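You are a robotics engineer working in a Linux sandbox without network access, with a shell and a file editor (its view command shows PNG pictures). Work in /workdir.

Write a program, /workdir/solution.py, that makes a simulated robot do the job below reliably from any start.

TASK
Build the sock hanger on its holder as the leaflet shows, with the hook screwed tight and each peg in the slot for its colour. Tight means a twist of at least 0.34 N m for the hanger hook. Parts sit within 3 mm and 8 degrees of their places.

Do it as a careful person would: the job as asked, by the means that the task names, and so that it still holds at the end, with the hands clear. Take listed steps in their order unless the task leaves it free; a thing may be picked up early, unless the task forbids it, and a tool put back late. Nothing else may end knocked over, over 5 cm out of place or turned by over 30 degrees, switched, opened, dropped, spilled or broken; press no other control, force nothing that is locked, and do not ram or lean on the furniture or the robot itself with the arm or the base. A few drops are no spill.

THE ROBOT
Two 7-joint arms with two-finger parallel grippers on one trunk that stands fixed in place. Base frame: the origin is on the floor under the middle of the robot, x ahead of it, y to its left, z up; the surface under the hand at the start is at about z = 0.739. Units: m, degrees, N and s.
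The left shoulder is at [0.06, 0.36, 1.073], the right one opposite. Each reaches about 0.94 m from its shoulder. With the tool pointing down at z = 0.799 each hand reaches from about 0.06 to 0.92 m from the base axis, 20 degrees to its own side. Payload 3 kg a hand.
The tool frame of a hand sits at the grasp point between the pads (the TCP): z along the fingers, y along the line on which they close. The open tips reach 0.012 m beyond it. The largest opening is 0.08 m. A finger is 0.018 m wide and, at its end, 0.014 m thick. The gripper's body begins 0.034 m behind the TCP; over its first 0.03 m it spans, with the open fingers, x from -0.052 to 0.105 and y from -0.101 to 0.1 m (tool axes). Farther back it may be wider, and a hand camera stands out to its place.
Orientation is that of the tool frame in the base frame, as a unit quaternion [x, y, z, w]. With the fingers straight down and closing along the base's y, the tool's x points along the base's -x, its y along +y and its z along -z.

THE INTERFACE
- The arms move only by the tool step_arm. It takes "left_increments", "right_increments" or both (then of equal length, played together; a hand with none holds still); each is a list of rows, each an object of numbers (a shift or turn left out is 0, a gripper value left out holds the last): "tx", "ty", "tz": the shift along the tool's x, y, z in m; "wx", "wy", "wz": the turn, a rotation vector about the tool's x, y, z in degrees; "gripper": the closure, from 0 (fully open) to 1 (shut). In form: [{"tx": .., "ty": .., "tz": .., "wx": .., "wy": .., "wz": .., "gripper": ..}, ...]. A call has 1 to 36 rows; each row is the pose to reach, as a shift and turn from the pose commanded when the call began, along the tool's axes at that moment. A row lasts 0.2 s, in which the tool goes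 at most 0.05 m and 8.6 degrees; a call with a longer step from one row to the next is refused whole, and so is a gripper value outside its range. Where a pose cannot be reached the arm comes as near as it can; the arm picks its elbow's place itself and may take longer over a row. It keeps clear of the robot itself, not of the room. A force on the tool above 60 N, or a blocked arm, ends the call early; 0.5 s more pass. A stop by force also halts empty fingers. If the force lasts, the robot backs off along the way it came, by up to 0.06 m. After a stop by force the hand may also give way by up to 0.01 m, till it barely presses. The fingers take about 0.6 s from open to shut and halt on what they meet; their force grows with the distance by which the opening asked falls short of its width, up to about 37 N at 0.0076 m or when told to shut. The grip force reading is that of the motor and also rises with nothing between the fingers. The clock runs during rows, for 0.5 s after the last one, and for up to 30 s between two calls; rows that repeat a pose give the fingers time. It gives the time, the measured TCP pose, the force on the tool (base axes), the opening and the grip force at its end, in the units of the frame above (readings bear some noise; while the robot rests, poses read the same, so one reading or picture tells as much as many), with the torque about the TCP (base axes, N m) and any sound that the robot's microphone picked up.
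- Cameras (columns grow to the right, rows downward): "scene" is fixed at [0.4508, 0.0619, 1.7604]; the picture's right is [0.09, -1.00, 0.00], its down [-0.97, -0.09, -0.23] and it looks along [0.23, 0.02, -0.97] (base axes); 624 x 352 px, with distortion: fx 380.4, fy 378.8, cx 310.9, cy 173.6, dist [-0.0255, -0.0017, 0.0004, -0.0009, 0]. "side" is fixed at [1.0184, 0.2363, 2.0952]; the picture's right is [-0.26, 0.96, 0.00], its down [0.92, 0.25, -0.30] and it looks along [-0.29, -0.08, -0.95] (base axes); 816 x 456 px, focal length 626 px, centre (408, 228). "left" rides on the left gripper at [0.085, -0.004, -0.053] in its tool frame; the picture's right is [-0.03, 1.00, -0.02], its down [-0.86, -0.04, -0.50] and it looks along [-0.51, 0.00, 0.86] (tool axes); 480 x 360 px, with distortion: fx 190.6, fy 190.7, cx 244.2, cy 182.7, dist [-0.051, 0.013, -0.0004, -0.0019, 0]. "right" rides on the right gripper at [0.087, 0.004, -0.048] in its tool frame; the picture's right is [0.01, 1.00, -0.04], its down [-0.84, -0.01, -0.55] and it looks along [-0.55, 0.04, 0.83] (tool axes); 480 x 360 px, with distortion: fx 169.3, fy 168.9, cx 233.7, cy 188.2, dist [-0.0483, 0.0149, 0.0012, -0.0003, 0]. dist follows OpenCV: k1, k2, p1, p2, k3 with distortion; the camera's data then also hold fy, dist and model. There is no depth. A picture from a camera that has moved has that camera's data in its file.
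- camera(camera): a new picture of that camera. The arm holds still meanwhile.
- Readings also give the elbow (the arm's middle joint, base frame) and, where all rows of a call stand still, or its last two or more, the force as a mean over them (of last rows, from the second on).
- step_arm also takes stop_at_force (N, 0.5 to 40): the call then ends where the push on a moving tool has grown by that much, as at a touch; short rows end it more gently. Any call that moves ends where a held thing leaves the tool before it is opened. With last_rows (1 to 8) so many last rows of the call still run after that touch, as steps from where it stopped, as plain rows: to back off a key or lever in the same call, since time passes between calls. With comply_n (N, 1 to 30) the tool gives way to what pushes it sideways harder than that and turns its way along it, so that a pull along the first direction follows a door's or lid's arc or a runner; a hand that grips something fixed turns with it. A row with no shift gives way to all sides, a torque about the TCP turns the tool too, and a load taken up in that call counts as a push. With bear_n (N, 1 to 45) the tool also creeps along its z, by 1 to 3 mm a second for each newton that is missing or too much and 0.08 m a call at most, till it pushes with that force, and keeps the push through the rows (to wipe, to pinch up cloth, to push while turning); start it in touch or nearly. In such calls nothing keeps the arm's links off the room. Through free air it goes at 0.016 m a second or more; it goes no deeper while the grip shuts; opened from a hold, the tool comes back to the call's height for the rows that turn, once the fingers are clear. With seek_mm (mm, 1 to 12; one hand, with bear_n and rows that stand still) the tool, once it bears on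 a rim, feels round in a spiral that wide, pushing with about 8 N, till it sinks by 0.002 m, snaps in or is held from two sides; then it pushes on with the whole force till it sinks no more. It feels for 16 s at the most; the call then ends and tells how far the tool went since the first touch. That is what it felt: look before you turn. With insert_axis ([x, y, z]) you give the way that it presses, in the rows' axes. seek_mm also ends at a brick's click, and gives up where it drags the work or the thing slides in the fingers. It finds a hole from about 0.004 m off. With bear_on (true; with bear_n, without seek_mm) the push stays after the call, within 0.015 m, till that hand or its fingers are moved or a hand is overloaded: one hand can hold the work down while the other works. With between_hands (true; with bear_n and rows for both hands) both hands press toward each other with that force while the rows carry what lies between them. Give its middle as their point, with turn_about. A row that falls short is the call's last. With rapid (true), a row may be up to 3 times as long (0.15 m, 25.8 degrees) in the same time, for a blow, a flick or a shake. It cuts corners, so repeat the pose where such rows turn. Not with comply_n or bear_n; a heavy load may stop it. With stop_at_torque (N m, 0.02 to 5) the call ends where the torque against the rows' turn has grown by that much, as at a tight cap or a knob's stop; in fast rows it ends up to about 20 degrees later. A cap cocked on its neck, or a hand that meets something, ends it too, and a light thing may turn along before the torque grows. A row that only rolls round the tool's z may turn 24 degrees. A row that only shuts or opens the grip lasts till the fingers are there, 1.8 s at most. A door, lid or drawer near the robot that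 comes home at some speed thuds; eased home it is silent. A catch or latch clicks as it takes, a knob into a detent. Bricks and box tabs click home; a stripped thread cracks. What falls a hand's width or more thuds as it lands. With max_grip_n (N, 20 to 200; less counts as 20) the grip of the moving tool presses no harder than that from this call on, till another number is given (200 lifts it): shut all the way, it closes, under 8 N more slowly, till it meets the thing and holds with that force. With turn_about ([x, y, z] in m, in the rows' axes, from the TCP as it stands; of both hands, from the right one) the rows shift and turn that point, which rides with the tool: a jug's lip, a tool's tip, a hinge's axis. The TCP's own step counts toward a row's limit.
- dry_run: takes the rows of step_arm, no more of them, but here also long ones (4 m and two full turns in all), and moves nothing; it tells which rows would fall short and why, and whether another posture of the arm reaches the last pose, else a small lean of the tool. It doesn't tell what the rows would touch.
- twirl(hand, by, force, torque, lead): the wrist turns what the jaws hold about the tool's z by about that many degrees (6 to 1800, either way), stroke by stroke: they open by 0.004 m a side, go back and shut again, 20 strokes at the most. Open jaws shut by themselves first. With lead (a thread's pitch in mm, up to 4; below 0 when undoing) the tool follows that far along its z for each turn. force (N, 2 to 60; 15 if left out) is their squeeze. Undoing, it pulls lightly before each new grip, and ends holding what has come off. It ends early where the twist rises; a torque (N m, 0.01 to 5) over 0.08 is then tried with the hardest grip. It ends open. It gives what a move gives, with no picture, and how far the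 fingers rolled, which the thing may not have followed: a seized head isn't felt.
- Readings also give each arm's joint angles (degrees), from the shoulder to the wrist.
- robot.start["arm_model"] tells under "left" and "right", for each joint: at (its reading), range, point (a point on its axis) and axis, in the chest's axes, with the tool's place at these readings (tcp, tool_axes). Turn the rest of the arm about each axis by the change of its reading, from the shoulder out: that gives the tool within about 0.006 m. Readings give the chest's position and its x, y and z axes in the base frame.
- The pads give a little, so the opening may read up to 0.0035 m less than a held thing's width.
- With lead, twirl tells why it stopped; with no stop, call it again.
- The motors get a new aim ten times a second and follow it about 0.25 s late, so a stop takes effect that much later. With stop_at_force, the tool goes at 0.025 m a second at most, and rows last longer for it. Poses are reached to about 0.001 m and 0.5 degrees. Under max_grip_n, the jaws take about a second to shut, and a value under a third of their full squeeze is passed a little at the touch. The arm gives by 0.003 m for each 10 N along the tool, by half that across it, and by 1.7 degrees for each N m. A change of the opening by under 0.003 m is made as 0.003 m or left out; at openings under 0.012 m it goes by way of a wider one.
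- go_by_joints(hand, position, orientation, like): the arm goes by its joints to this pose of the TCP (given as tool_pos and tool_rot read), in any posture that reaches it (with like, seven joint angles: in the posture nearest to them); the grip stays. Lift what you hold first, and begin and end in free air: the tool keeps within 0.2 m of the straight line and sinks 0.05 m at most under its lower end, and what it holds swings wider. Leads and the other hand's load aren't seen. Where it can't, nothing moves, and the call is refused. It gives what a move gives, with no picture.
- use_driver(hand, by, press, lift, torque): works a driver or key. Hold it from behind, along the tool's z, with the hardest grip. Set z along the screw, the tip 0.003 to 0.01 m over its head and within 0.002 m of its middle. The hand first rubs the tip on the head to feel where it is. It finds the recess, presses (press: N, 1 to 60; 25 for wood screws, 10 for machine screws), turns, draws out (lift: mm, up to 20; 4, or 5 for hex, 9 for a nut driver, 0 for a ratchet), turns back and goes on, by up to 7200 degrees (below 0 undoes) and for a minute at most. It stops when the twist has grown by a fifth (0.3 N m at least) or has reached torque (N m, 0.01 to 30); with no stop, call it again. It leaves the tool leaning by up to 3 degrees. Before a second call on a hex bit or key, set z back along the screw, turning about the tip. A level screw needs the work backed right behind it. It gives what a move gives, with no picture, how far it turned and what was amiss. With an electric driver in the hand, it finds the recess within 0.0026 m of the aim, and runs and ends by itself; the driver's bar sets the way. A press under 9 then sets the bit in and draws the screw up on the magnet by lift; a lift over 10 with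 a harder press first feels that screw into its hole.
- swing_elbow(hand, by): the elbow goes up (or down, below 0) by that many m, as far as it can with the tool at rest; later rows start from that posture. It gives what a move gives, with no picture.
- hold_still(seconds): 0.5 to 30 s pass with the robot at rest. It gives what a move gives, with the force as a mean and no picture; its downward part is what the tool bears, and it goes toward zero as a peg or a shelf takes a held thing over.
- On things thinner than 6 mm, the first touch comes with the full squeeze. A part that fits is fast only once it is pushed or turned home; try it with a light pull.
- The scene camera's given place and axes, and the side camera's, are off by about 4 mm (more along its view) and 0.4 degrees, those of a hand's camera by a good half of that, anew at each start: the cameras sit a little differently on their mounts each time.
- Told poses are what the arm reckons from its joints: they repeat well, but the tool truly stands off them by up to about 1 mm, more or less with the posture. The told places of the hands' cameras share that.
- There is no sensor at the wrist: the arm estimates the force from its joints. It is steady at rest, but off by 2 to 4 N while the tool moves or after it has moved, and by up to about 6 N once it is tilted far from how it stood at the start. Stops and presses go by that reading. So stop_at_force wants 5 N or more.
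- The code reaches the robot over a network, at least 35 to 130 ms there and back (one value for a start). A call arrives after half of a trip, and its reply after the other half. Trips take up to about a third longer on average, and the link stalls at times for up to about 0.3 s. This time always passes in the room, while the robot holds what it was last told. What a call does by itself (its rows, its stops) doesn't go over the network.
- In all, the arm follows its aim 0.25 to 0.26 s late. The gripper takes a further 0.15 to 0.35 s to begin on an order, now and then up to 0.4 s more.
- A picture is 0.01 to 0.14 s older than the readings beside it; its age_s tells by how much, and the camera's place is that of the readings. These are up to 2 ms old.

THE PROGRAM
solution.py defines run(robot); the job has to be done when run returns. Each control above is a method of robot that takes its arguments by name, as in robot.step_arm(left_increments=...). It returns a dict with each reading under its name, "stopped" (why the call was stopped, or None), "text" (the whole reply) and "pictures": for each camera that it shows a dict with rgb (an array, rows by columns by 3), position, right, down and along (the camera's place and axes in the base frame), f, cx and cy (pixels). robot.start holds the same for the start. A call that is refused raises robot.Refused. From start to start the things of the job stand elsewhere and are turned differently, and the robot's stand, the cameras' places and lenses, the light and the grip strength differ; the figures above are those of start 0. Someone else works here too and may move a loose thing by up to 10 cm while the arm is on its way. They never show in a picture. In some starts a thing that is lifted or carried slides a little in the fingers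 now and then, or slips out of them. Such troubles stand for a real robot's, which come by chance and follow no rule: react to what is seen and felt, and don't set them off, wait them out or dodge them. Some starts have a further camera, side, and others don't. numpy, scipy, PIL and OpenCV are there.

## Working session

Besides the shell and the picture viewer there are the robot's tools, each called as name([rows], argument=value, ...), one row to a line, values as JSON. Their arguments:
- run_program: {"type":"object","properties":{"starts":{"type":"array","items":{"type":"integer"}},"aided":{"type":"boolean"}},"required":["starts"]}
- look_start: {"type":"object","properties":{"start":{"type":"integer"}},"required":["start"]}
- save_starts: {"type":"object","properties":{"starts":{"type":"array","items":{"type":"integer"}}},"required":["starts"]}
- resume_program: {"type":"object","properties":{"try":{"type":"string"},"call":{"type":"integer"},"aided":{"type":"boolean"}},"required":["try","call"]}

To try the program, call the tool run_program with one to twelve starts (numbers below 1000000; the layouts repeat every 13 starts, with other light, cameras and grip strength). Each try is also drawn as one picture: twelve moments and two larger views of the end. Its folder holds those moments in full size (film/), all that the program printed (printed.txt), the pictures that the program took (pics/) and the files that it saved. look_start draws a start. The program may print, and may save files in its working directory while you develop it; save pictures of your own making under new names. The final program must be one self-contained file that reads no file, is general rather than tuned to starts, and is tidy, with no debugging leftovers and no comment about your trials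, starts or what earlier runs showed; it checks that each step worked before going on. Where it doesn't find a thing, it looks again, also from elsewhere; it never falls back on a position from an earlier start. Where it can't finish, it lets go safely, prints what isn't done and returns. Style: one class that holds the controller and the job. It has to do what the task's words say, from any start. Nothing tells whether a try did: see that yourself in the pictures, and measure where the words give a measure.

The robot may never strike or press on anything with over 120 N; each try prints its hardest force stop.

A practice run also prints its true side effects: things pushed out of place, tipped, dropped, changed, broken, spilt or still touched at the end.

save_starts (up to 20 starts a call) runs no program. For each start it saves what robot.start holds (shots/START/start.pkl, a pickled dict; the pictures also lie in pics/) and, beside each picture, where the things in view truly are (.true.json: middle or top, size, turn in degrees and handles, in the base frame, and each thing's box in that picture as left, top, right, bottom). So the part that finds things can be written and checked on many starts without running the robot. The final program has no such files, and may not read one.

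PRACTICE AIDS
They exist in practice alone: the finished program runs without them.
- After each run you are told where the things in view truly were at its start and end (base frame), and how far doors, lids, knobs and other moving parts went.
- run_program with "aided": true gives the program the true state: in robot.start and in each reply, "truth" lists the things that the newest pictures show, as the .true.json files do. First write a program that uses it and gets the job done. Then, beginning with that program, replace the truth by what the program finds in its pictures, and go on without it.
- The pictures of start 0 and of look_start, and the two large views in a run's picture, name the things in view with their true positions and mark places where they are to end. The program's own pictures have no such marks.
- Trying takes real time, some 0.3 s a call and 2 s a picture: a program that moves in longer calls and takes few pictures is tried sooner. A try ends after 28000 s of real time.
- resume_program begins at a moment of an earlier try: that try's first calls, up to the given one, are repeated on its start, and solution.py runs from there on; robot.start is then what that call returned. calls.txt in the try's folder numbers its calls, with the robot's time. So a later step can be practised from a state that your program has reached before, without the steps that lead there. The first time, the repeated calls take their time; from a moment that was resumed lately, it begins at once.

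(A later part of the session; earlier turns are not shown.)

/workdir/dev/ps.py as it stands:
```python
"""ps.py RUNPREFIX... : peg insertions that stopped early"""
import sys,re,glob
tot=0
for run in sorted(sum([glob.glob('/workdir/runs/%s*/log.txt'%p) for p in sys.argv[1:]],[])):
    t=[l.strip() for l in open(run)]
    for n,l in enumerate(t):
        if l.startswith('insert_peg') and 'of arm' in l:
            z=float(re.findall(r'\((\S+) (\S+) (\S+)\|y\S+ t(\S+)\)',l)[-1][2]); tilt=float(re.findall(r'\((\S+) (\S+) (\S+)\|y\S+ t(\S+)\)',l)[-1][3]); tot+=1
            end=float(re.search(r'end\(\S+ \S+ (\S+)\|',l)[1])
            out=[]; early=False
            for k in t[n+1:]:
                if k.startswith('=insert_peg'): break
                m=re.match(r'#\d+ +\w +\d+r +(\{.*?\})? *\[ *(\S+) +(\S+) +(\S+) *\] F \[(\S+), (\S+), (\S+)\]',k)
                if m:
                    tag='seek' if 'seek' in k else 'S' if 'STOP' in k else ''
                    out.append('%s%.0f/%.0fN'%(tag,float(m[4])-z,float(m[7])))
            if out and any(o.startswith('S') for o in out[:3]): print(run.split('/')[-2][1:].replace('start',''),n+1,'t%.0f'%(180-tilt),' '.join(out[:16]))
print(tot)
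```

run_program(starts=[87,59,89,85], aided=true)

```text
start 87: the program ran to its end; ended at 1229 s after 787 calls; force stops 0; side effects: none; picture: runs/036_start87/film.png
truly, at the start (base frame, m): hanger hub middle [0.9, 0.151, 0.756], turned 5.0 degrees; hanger arm middle [0.772, 0.18, 0.742], turned -43.0 degrees; hanger arm middle [0.605, -0.141, 0.742], turned 42.0 degrees; hanger arm middle [0.859, -0.046, 0.742], turned -89.0 degrees; hanger arm middle [0.752, -0.178, 0.742], turned 65.0 degrees; hanger peg middle [0.563, -0.265, 0.777], turned 94.0 degrees; hanger peg middle [0.613, -0.348, 0.777], turned -85.0 degrees; hanger peg middle [0.803, -0.385, 0.777], turned 80.0 degrees; hanger peg middle [0.608, -0.263, 0.777], turned 93.0 degrees; hanger peg middle [0.81, -0.343, 0.777], turned -102.0 degrees; hanger peg middle [0.566, -0.308, 0.777], turned 94.0 degrees; hanger peg middle [0.862, -0.309, 0.777], turned 80.0 degrees; hanger peg middle [0.854, -0.351, 0.777], turned 80.0 degrees; hanger peg middle [0.61, -0.305, 0.777], turned 94.0 degrees; hanger peg middle [0.847, -0.393, 0.777], turned 80.0 degrees; hanger peg middle [0.569, -0.351, 0.777], turned 94.0 degrees
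truly, at the end (base frame, m): hanger hub middle [0.701, -0.099, 0.806], turned 38.0 degrees; hanger arm middle [0.639, -0.148, 0.808], turned -141.0 degrees; hanger arm middle [0.75, -0.162, 0.808], turned -53.0 degrees; hanger arm middle [0.764, -0.049, 0.808], turned 38.0 degrees; hanger arm middle [0.649, -0.038, 0.808], turned 132.0 degrees; hanger peg middle [0.664, -0.055, 0.789], turned 131.0 degrees; hanger peg middle [0.746, -0.063, 0.789], turned -145.0 degrees; hanger peg middle [0.656, -0.134, 0.789], turned 40.0 degrees; hanger peg middle [0.736, -0.144, 0.789], turned -53.0 degrees; hanger peg middle [0.755, -0.17, 0.789], turned -54.0 degrees; hanger peg middle [0.632, -0.154, 0.789], turned 40.0 degrees; hanger peg middle [0.771, -0.043, 0.789], turned 38.0 degrees; hanger peg middle [0.643, -0.031, 0.789], turned 135.0 degrees; hanger peg middle [0.774, -0.195, 0.789], turned 127.0 degrees; hanger peg middle [0.796, -0.024, 0.789], turned 36.0 degrees; hanger peg middle [0.622, -0.008, 0.789], turned -48.0 degrees

start 59: the program ran to its end; ended at 1256 s after 834 calls; force stops 0; side effects: none; picture: runs/036_start59/film.png
truly, at the start (base frame, m): hanger hub middle [0.537, 0.441, 0.758], turned -81.0 degrees; hanger arm middle [0.792, 0.353, 0.744], turned -4.0 degrees; hanger arm middle [0.716, 0.426, 0.744], turned 21.0 degrees; hanger arm middle [0.641, 0.146, 0.744], turned 40.0 degrees; hanger arm middle [0.871, 0.477, 0.744], turned -28.0 degrees; hanger peg middle [0.616, -0.078, 0.779], turned 108.0 degrees; hanger peg middle [0.643, -0.159, 0.779], turned 108.0 degrees; hanger peg middle [0.773, -0.113, 0.779], turned 92.0 degrees; hanger peg middle [0.672, -0.104, 0.779], turned 108.0 degrees; hanger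 peg middle [0.776, -0.156, 0.779], turned 94.0 degrees; hanger peg middle [0.629, -0.118, 0.779], turned 108.0 degrees; hanger peg middle [0.818, -0.11, 0.779], turned -87.0 degrees; hanger peg middle [0.77, -0.07, 0.779], turned 95.0 degrees; hanger peg middle [0.686, -0.145, 0.779], turned 108.0 degrees; hanger peg middle [0.815, -0.067, 0.779], turned -88.0 degrees; hanger peg middle [0.659, -0.063, 0.779], turned 108.0 degrees
truly, at the end (base frame, m): hanger hub middle [0.741, 0.117, 0.809], turned -40.0 degrees; hanger arm middle [0.792, 0.178, 0.81], turned 51.0 degrees; hanger arm middle [0.69, 0.055, 0.81], turned -129.0 degrees; hanger arm middle [0.679, 0.168, 0.81], turned 141.0 degrees; hanger arm middle [0.802, 0.065, 0.81], turned -40.0 degrees; hanger peg middle [0.778, 0.161, 0.792], turned -130.0 degrees; hanger peg middle [0.785, 0.08, 0.792], turned 140.0 degrees; hanger peg middle [0.696, 0.154, 0.792], turned 139.0 degrees; hanger peg middle [0.704, 0.072, 0.792], turned 52.0 degrees; hanger peg middle [0.684, 0.047, 0.792], turned 52.0 degrees; hanger peg middle [0.799, 0.186, 0.792], turned 52.0 degrees; hanger peg middle [0.671, 0.174, 0.792], turned -38.0 degrees; hanger peg middle [0.81, 0.059, 0.792], turned 140.0 degrees; hanger peg middle [0.834, 0.039, 0.792], turned 141.0 degrees; hanger peg middle [0.647, 0.193, 0.792], turned -42.0 degrees; hanger peg middle [0.819, 0.21, 0.792], turned 52.0 degrees

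start 89: the program ran to its end; ended at 1235 s after 810 calls; force stops 0; side effects: none; picture: runs/036_start89/film.png
truly, at the start (base frame, m): hanger hub middle [0.889, 0.288, 0.766], turned 89.0 degrees; hanger arm middle [0.684, -0.069, 0.751], turned 43.0 degrees; hanger arm middle [0.688, 0.132, 0.751], turned -95.0 degrees; hanger arm middle [0.871, -0.064, 0.751], turned 18.0 degrees; hanger arm middle [0.588, 0.045, 0.751], turned -90.0 degrees; hanger peg middle [0.593, -0.258, 0.787], turned 74.0 degrees; hanger peg middle [0.625, -0.312, 0.787], turned 74.0 degrees; hanger peg middle [0.815, -0.384, 0.787], turned 59.0 degrees; hanger peg middle [0.637, -0.27, 0.787], turned 74.0 degrees; hanger peg middle [0.754, -0.398, 0.787], turned 59.0 degrees; hanger peg middle [0.581, -0.299, 0.787], turned 74.0 degrees; hanger peg middle [0.798, -0.323, 0.787], turned 59.0 degrees; hanger peg middle [0.776, -0.36, 0.787], turned 59.0 degrees; hanger peg middle [0.613, -0.354, 0.787], turned 74.0 degrees; hanger peg middle [0.793, -0.421, 0.787], turned 59.0 degrees; hanger peg middle [0.569, -0.341, 0.787], turned 74.0 degrees
truly, at the end (base frame, m): hanger hub middle [0.729, -0.073, 0.817], turned 40.0 degrees; hanger arm middle [0.675, -0.012, 0.818], turned 132.0 degrees; hanger arm middle [0.668, -0.127, 0.818], turned -138.0 degrees; hanger arm middle [0.789, -0.018, 0.818], turned 43.0 degrees; hanger arm middle [0.783, -0.134, 0.818], turned -48.0 degrees; hanger peg middle [0.768, -0.117, 0.799], turned -48.0 degrees; hanger peg middle [0.691, -0.029, 0.799], turned 133.0 degrees; hanger peg middle [0.685, -0.112, 0.799], turned 41.0 degrees; hanger peg middle [0.773, -0.033, 0.799], turned 43.0 degrees; hanger peg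 middle [0.661, -0.133, 0.799], turned 44.0 degrees; hanger peg middle [0.796, -0.011, 0.799], turned -137.0 degrees; hanger peg middle [0.789, -0.141, 0.799], turned 133.0 degrees; hanger peg middle [0.669, -0.005, 0.799], turned -48.0 degrees; hanger peg middle [0.648, 0.019, 0.799], turned -48.0 degrees; hanger peg middle [0.637, -0.154, 0.799], turned 42.0 degrees; hanger peg middle [0.81, -0.165, 0.799], turned 131.0 degrees

start 85: the program ran to its end; ended at 1403 s after 925 calls; force stops 0; side effects: none; picture: runs/036_start85/film.png
truly, at the start (base frame, m): hanger hub middle [0.537, 0.441, 0.758], turned -81.0 degrees; hanger arm middle [0.792, 0.353, 0.744], turned -4.0 degrees; hanger arm middle [0.716, 0.425, 0.744], turned 21.0 degrees; hanger arm middle [0.641, 0.146, 0.744], turned 40.0 degrees; hanger arm middle [0.871, 0.477, 0.744], turned -28.0 degrees; hanger peg middle [0.616, -0.078, 0.779], turned 108.0 degrees; hanger peg middle [0.643, -0.16, 0.779], turned 108.0 degrees; hanger peg middle [0.773, -0.113, 0.779], turned 92.0 degrees; hanger peg middle [0.672, -0.105, 0.779], turned 108.0 degrees; hanger peg middle [0.776, -0.156, 0.779], turned 94.0 degrees; hanger peg middle [0.629, -0.119, 0.779], turned 108.0 degrees; hanger peg middle [0.818, -0.11, 0.779], turned -87.0 degrees; hanger peg middle [0.77, -0.07, 0.779], turned 95.0 degrees; hanger peg middle [0.686, -0.146, 0.779], turned 108.0 degrees; hanger peg middle [0.815, -0.067, 0.779], turned -88.0 degrees; hanger peg middle [0.659, -0.064, 0.779], turned 108.0 degrees
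truly, at the end (base frame, m): hanger hub middle [0.741, 0.117, 0.809], turned -129.0 degrees; hanger arm middle [0.679, 0.167, 0.81], turned 141.0 degrees; hanger arm middle [0.789, 0.181, 0.81], turned 54.0 degrees; hanger arm middle [0.689, 0.055, 0.81], turned -130.0 degrees; hanger arm middle [0.802, 0.064, 0.81], turned -41.0 degrees; hanger peg middle [0.704, 0.072, 0.792], turned 51.0 degrees; hanger peg middle [0.785, 0.079, 0.792], turned 138.0 degrees; hanger peg middle [0.696, 0.153, 0.792], turned 138.0 degrees; hanger peg middle [0.776, 0.163, 0.792], turned -128.0 degrees; hanger peg middle [0.683, 0.047, 0.792], turned 50.0 degrees; hanger peg middle [0.795, 0.189, 0.792], turned 55.0 degrees; hanger peg middle [0.671, 0.173, 0.792], turned -40.0 degrees; hanger peg middle [0.809, 0.058, 0.792], turned 136.0 degrees; hanger peg middle [0.833, 0.037, 0.792], turned 140.0 degrees; hanger peg middle [0.647, 0.193, 0.792], turned -40.0 degrees; hanger peg middle [0.814, 0.215, 0.792], turned 55.0 degrees
```

```bash
cd /workdir; dev/st runs/036_*; sed -i "s/if out and out\[0\].startswith('S')/if out and any(o.startswith('S') for o in out[:3])/; s/out\[:11\]/out[:16]/" dev/ps.py; python dev/ps.py 036
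```

```text
_start59 hoL55t94> S@14 huL0 arL2 arL0 arL0 arL0 hoL16t107> hoL0 !con:531 !con:548 S@40 hoL0 peR5 peL4 peL3 peL2 peL7 peR6 peR1 peL0 peR6 peL5 peR2 peL0
_start85 hoL55t94> S@14 huL0 arL3 arL0 SLIP !tra:319 !del:320 S@27 arL0 arL0 arL34t91> SLIP !tra:521 !del:522 S@41 arL40t179> arL21t180> arL8t90 hoL14t93> hoL0 peR5 push peL4 peL3 peL2 peL7 peR6 peR1 peL0 peR6 peL5 peR2 peL0
_start87 arR34> S@14 arR42> S@20 huL7 feel arR3 !con:345 arL1 arR1 arL0 hoL15t95> hoR2 peR3 peR3 peR2 peR2 peR5 peR4 push peR1 peR0 peR3 peR1 peR0 peR0
_start89 arL8> huL4 arR10 arR2 arL2 arL0 hoL14t94> hoR0 !con:494 !con:512 S@35 hoR0 peR4 peR3 peR2 peR2 peR3 peR1 peR1 peR1 peR5 peR1 push peR1 peR0
36_85 1184 t20 S44/-0N 44/6N 44/13N 43/20N 42/24N 41/29N 39/36N 38/40N 37/42N 36/45N 36/2N
36_89 1567 t0 S66/2N 66/7N 66/13N 66/20N 66/27N 66/35N 65/42N 65/45N 64/45N 64/2N
48
```

```bash
cd /workdir; dev/ln 036_start89 1560 1660 165 | grep -v "look_at\|height_in_place p" | head -75; echo; dev/ln 036_start85 1178 1260 165 | grep -v "look_at\|height_in_place p" | head -60
```

```text
 refit arm 0.81 n158 /8 d [1.3 0.9 0. ] [0. 0. 0.3] (784.3 -133.2 808.3|y-47.7 t0.0) TRUE d[-0.3 0.2 -1.5] y-47.0 t0
 #720 r 2r [ 812.6 -163.4 923.4] F [-0.7, 1.3, 1.2] Tz -0.07 w17.6/35 t1116 
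 =aim (812.3 -163.9 843.9|y-47.7 t180.0) 
 #721 r 4r {'saf': 7} [ 812.3 -163.5 910.1] F [-0.4, 0.4, 5.4] Tz 0.18 w17.6/35 t1117 
 BIAS [-1.3 -1.9]
 #722 r 1r [ 811. -164.1 910. ] F [4.3, 0.0, 4.0] Tz -0.04 w17.6/35 t1118 
 insert_peg move[1.3 right peg/red(811.1 -164.1 896.8|y132.2 t0.5) grip(0.0 0.0 13.2|y180.0 t180.0) end(812.3 -163.9 830.7|y132.3 t0.0) final=red peg of arm 4] (810.
 #723 r 8r {'saf': 7} [ 810.8 -164.1 910. ] F [1.7, 0.4, 1.6] Tz 0.04 w17.6/35 t1119 STOP r3 force
 bear_down right (810.0 -164.2 843.9|y-47.7 t180.0) 48
 #724 r 2r {'saf': 25} [ 810.5 -164.2 909.9] F [3.8, 1.4, 6.8] Tz -0.19 w17.6/35 t1120 
 #725 r 2r {'saf': 25} [ 810.1 -164.3 909.9] F [5.8, 0.3, 12.9] Tz -0.18 w17.6/35 t1121 
 #726 r 2r {'saf': 25} [ 809.9 -164.1 909.9] F [4.2, 0.0, 20.3] Tz -0.18 w17.6/35 t1122 
 #727 r 2r {'saf': 25} [ 809.4 -164. 909.9] F [3.4, 1.4, 27.4] Tz -0.23 w17.6/35 t1123 
 #728 r 2r {'saf': 25} [ 809. -164.1 909.7] F [4.0, 1.3, 35.3] Tz -0.29 w17.6/35 t1124 
 #729 r 2r {'saf': 25} [ 808.1 -163.5 909.3] F [1.6, 0.4, 42.2] Tz -0.21 w17.6/35 t1125 
 #730 r 1r {'saf': 25} [ 807.8 -163.8 908.7] F [0.7, 1.2, 44.6] Tz -0.27 w17.6/36 t1126 
 #731 r 1r {'saf': 25} [ 807.6 -163.8 907.8] F [0.4, 0.7, 44.8] Tz -0.28 w17.6/35 t1126 
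 #732 r 1r [ 807.4 -163.4 907.6] F [3.4, 1.0, 2.4] Tz -0.19 w17.5/35 t1127 
 =bear_down False 
 =insert_peg True 
 =insert True 
 =deliver True 
 #733 r 1r g27 [ 806.5 -164.1 906.2] F [1.2, 1.5, 0.7] Tz 0.06 w27.5/0 t1128 
 #734 r 4r [ 806.5 -163.6 951.3] F [-0.1, 0.5, -0.6] Tz -0.09 w27.5/0 t1130 
 PIC 82 right
 refit arm 0.79 n126 /8 d [-1.5 -0.2 0. ] [-0. 0. 0.1] (782.8 -133.4 808.3|y-47.5 t0.0) TRUE d[ 0.2 0.4 -1.5] y-47.0 t0
 refit peg 0.60 n32 /8 d [ 3.2 -0.7 -52.1] [ 2.1 0.7 -179.6] (811.0 -164.0 842.3|y-47.5 t0.0) TRUE d[-21. 24. -12.8] y134.0 t0
 =height_in_place 0.01159 
 push_home peg/red(811.0 -164.0 842.3|y-47.5 t0.0) red peg of arm 4
 travel right (810.9 -164.0 897.7|y180.0 t180.0) 0
 #736 r 19r g0 [ 810.5 -163.8 897.4] F [1.2, 0.1, 0.4] Tz 0.08 w0.0/27 t1135 
 work_in right (810.9 -164.0 852.7|y180.0 t180.0) 48
 #737 r 9r {'saf': 7} [ 810.5 -164.3 857.8] F [1.1, 1.4, 2.1] Tz 0.22 w0.0/27 t1137 STOP r9 force
 bear_down right (810.9 -164.0 852.7|y180.0 t180.0) 48
 #738 r 2r {'saf': 25} [ 810.8 -164.4 857.4] F [2.2, -0.8, 8.2] Tz 0.18 w0.0/27 t1138 
 #739 r 2r {'saf': 25} [ 811.5 -164.8 856.5] F [-0.9, -1.3, 13.8] Tz 0.21 w0.0/27 t1139 
 #740 r 2r {'saf': 25} [ 811. -164.9 852.6] F [3.1, 0.2, 15.7] Tz 0.17 w0.0/27 t1140 
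 #741 r 1r {'saf': 25} [ 811.1 -164.9 852.6] F [1.3, -0.5, 20.1] Tz 0.16 w0.0/28 t1141 
 #742 r 1r {'saf': 25} [ 811.1 -164.9 852.5] F [1.9, 0.4, 24.4] Tz 0.14 w0.0/27 t1142 
 #743 r 1r {'saf': 25} [ 811. -165. 852.5] F [4.5, 0.1, 26.0] Tz 0.16 w0.0/28 t1143 
 #744 r 1r {'saf': 25} [ 810.9 -164.9 852.5] F [2.3, -0.5, 30.6] Tz 0.13 w0.0/27 t1143 
 #745 r 1r {'saf': 25} [ 811. -164.9 852.5] F [-0.1, -1.0, 35.4] Tz 0.17 w0.0/27 t1144 
 #746 r 1r {'saf': 25} [ 811. -164.9 852.5] F [0.1, -0.5, 39.2] Tz 0.15 w0.0/27 t1145 
 #747 r 1r {'saf': 25} [ 811. -164.9 852.5] F [3.3, -0.5, 41.7] Tz 0.17 w0.0/28 t1146 
 #748 r 1r {'saf': 25} [ 811. -164.9 852.5] F [1.0, -1.2, 46.2] Tz 0.18 w0.0/27 t1147 
 #749 r 1r [ 810.8 -165.1 852.8] F [-1.2, 0.3, 2.3] Tz 0.16 w0.0/28 t1147 
 =bear_down False 
 =press True 
 =work_in True 
 #750 r 4r [ 810.2 -163.8 896.9] F [1.9, -0.2, 0.3] Tz 0.0 w0.0/27 t1149 
 travel right (793.0 -164.0 903.2|y180.0 t180.0) 0.08
 #751 r 1r g80 [ 793.7 -164.4 903.5] F [-0.1, 0.4, 1.1] Tz 0.06 w79.9/0 t1150 
 PIC 83 right
 refit arm 0.79 n237 /8 d [ 0.1 -0.6 -0. ] [-0. -0. -0.] (782.9 -133.9 808.3|y-47.6 t0.0) TRUE d[ 0.1 0.9 -1.5] y-48.0 t0
 refit peg 0.96 n79 /8 d [ 0.1 -0.4 -12.4] [-0. -0. -0.] (811.0 -164.4 829.9|y-47.6 t0.0) TRUE d[-0. 0.4 -0.5] y132.0 t0
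 =height_in_place -0.0007681 
 =sits True 
=advance None cpu7.3
advance [4]
 make_room []
 =next_move move[0.6 right peg/red(612.2 -354.7 818.6|y73.8 t0.0) grip(0.0 0.0 13.2|y180.0 t180.0) end(648.5 18.2 830.7|y-48.5 t0.0) final=red peg of arm 2] cpu3.2
 travel right (612.2 -354.7 891.8|y-106.2 t180.0) 0.08
 #753 r 12r g80 [ 611.1 -354.2 892. ] F [0.9, 0.2, 0.8] Tz 0.03 w79.9/0 t1157 
 PIC 84 right
 refit rack 0.98 n160 /1 d [ 0.4 -0.1 -0. ] [-0. -0. -0.1] (602.8 -306.8 740.7|y73.7 t0.0) 
 #755 r 1r g27 [ 611.3 -354.3 892.2] F [0.7, 0.6, 0.8] Tz 0.05 w27.4/0 t1159 
 #756 r 2r [ 612.1 -354.2 871.8] F [-1.6, -1.1, 1.6] Tz 0.12 w27.4/0 t1160 
 #757 r 9r {'saf': 9} [ 612.2 -354.5 832. ] F [0.5, -0.8, 1.1] Tz 0.19 w27.4/0 t1162 
 #758 r 1r g0 [ 612.2 -354.5 832. ] F [0.5, -0.9, 1.2] Tz 0.16 w17.6/35 t1163 
 #759 r 8r [ 612.2 -354.4 916.9] F [0.1, -0.7, -1.3] Tz -0.25 w17.6/35 t1166 
 travel right (648.5 18.2 923.3|y131.5 t180.0)
 #760 r 20r [649.5 18.2 922.1] F [-0.1, 1.4, 1.5] Tz -0.06 w17.6/35 t1170 
 PIC 85 right
 refit arm 0.88 n172 /8 d [-2.1 -0.4 -0. ] [0. 0. 1.1] (673.9 -13.4 808.3|y132.6 t0.0) TRUE d[ 0.1 0.4 -1.5] y133.0 t0
 #762 r 2r [646.9 17.8 922.8] F [-0.3, 0.0, 0.0] Tz 0.02 w17.6/35 t1172 

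 #561 r 2r [696. 152.7 917.2] F [2.5, 0.4, -0.1] Tz -0.02 w17.0/57 t849 
 =aim (695.9 152.5 837.9|y6.8 t160.0) 
 #562 r 4r {'saf': 7} [695.5 152.8 901.4] F [1.0, 0.7, -0.7] Tz -0.12 w17.0/57 t850 
 BIAS [ 0.9 -1.7]
 #563 r 1r [695.7 153.6 901.8] F [0.4, -1.2, -1.1] Tz -0.01 w17.0/57 t851 
 insert_peg move[4.8 right peg/yellow(695.7 153.5 886.3|y141.6 t0.2) grip(0.0 0.0 15.5|y-135.0 t160.0) end(695.9 152.5 822.4|y141.8 t0.0) final=yellow peg of arm 2] 
 #564 r 8r {'saf': 7} [695.3 153.9 881.9] F [-0.5, -1.4, -0.3] Tz 0.08 w17.0/57 t852 STOP r6 force
 bear_down right (696.2 154.4 837.9|y6.8 t160.0) 48
 #565 r 2r {'saf': 25} [695.8 154.1 881.9] F [-3.8, -3.7, 6.4] Tz 0.11 w17.0/56 t854 
 #566 r 2r {'saf': 25} [695.6 154. 881.8] F [-2.4, -3.6, 13.0] Tz 0.07 w17.0/57 t854 
 #567 r 2r {'saf': 25} [695.9 153.8 880.8] F [-2.9, -4.4, 20.3] Tz 0.04 w17.0/57 t855 
 #568 r 2r {'saf': 25} [695.3 153.9 879.7] F [-2.7, -3.7, 23.8] Tz 0.06 w17.0/57 t856 
 #569 r 2r {'saf': 25} [695.3 153.5 878.6] F [-1.6, -3.6, 29.4] Tz 0.2 w17.0/57 t857 
 #570 r 2r {'saf': 25} [695.1 153.6 877.2] F [-0.7, -3.6, 35.5] Tz 0.27 w17.0/57 t858 
 #571 r 2r {'saf': 25} [695.3 153.6 876. ] F [-2.2, -4.9, 40.1] Tz 0.38 w17.0/57 t859 
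 #572 r 2r {'saf': 25} [695.3 153.5 874.8] F [-1.0, -4.6, 42.4] Tz 0.49 w17.0/57 t860 
 #573 r 1r {'saf': 25} [695.3 153.7 873.9] F [-0.3, -6.1, 45.4] Tz 0.53 w17.0/57 t861 
 #574 r 1r [695.4 153.7 873.7] F [0.7, -1.9, 1.9] Tz 0.22 w17.0/57 t862 
 =bear_down False 
 =insert_peg True 
 =insert True 
 =deliver True 
 #575 r 1r g27 [695.2 153.7 873.6] F [4.2, 0.8, -1.2] Tz 0.15 w27.0/0 t863 
 #576 r 4r [695.6 154.3 917.7] F [2.3, 1.7, -0.5] Tz -0.11 w27.0/0 t865 
 PIC 65 right
 refit arm 0.74 n67 /8 d [ 1.3 0.7 -0. ] [-0. -0. -0.7] (679.5 167.1 800.2|y141.1 t0.0) TRUE d[ 0.5 0.9 -1.3] y140.0 t0
 refit peg 0.59 n41 /8 d [ 1.1 -0.6 -4.1] [-0.4 1.6 -2.1] (696.9 153.2 854.1|y141.1 t0.0) TRUE d[0.1 0.8 3.1] y132.0 t0
 =height_in_place 0.03171 
 push_home peg/yellow(696.9 153.2 854.1|y141.1 t0.0) yellow peg of arm 2
 travel left (697.0 149.2 890.8|y-90.0 t165.0) 0
 #578 r 20r [ 586.5 -455.7 1023.7] F [2.8, 0.4, 0.2] Tz -0.02 w27.0/0 t870 
 #579 r 6r [ 550.2 -659.8 1057.6] F [1.2, 0.3, -0.4] Tz -0.12 w27.0/0 t872 
 #580 l 16r g0 [698.1 149.7 890. ] F [0.5, 1.2, 1.0] Tz 0.09 w0.0/44 t876 
 work_in left (697.0 149.2 845.8|y-90.0 t165.0) 48
 #581 l 9r {'saf': 7} [698.2 149.8 882.9] F [1.1, 1.4, 1.1] Tz 0.0 w0.0/44 t878 STOP r4 force
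 bear_down left (697.0 149.2 845.8|y-90.0 t165.0) 48
 #582 l 2r {'saf': 25} [697.6 150. 883. ] F [0.7, 0.1, 9.6] Tz 0.03 w0.0/44 t878 
 #583 l 2r {'saf': 25} [697.4 150.5 882.7] F [0.2, 1.5, 17.2] Tz 0.05 w0.0/43 t879 
 #584 l 2r {'saf': 25} [697.3 151.1 881.5] F [0.1, 3.4, 24.4] Tz 0.18 w0.0/44 t880 
 #585 l 2r {'saf': 25} [696.5 151.7 878.4] F [-0.7, 2.2, 26.2] Tz 0.41 w0.0/44 t881 
 #586 l 2r {'saf': 25} [696.6 151.4 872.9] F [-1.1, 5.0, 25.1] Tz 0.32 w0.0/43 t882 
 #587 l 2r {'saf': 25} [696.8 151.4 867.9] F [-1.1, 3.9, 25.5] Tz 0.29 w0.0/43 t883 
 #588 l 2r {'saf': 25} [696.6 151.3 861.8] F [0.7, 1.9, 24.5] Tz 0.28 w0.0/44 t884 
 #589 l 2r {'saf': 25} [696.8 151.1 856.8] F [-0.4, 2.1, 23.7] Tz 0.31 w0.0/43 t885 
 #590 l 2r {'saf': 25} [696.8 151. 851.2] F [0.9, 3.5, 21.7] Tz 0.18 w0.0/44 t886 
 #591 l 2r {'saf': 25} [697.2 150.8 847.6] F [-0.1, 1.1, 24.8] Tz 0.21 w0.0/44 t887 
 #592 l 2r {'saf': 25} [697.3 150.5 847.3] F [-2.1, 1.0, 33.1] Tz 0.18 w0.0/44 t888 
 #593 l 2r {'saf': 25} [697.3 150.4 847.3] F [-3.2, 2.4, 41.9] Tz 0.11 w0.0/44 t889 
 #594 l 2r {'saf': 25} [697.2 150.5 847.3] F [1.0, 0.0, 43.6] Tz 0.12 w0.0/43 t890 
 #595 l 1r {'saf': 25} [697.2 150.5 847.2] F [-0.7, 0.6, 47.2] Tz 0.12 w0.0/43 t891 
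 #596 l 1r [697.1 150.5 847.7] F [-1.0, 3.3, 4.8] Tz 0.24 w0.0/44 t892 
 =bear_down False 
 =press True 
 =work_in True 
 #597 l 3r [696.4 149.4 890.2] F [-0.9, 2.6, 0.3] Tz 0.21 w0.0/44 t893 
 travel left (679.2 153.0 895.0|y180.0 t180.0) 0.08
 #598 l 17r g80 [679.3 152.3 895.2] F [-0.1, 1.8, 0.4] Tz 0.12 w79.8/0 t897 
 PIC 66 left
 refit arm 0.79 n165 /8 d [-0.2 0.3 -0. ] [-0. -0. -0.8] (679.3 167.4 800.2|y140.3 t0.0) TRUE d[ 0.7 0.6 -1.3] y140.0 t0
 refit peg 0.85 n67 /8 d [ -0.3 -0.2 -32.4] [ 0. -0. -0.8] (696.6 153.0 821.8|y140.3 t0.0) TRUE d[ 0.4 1. -0.5] y137.0 t0
```

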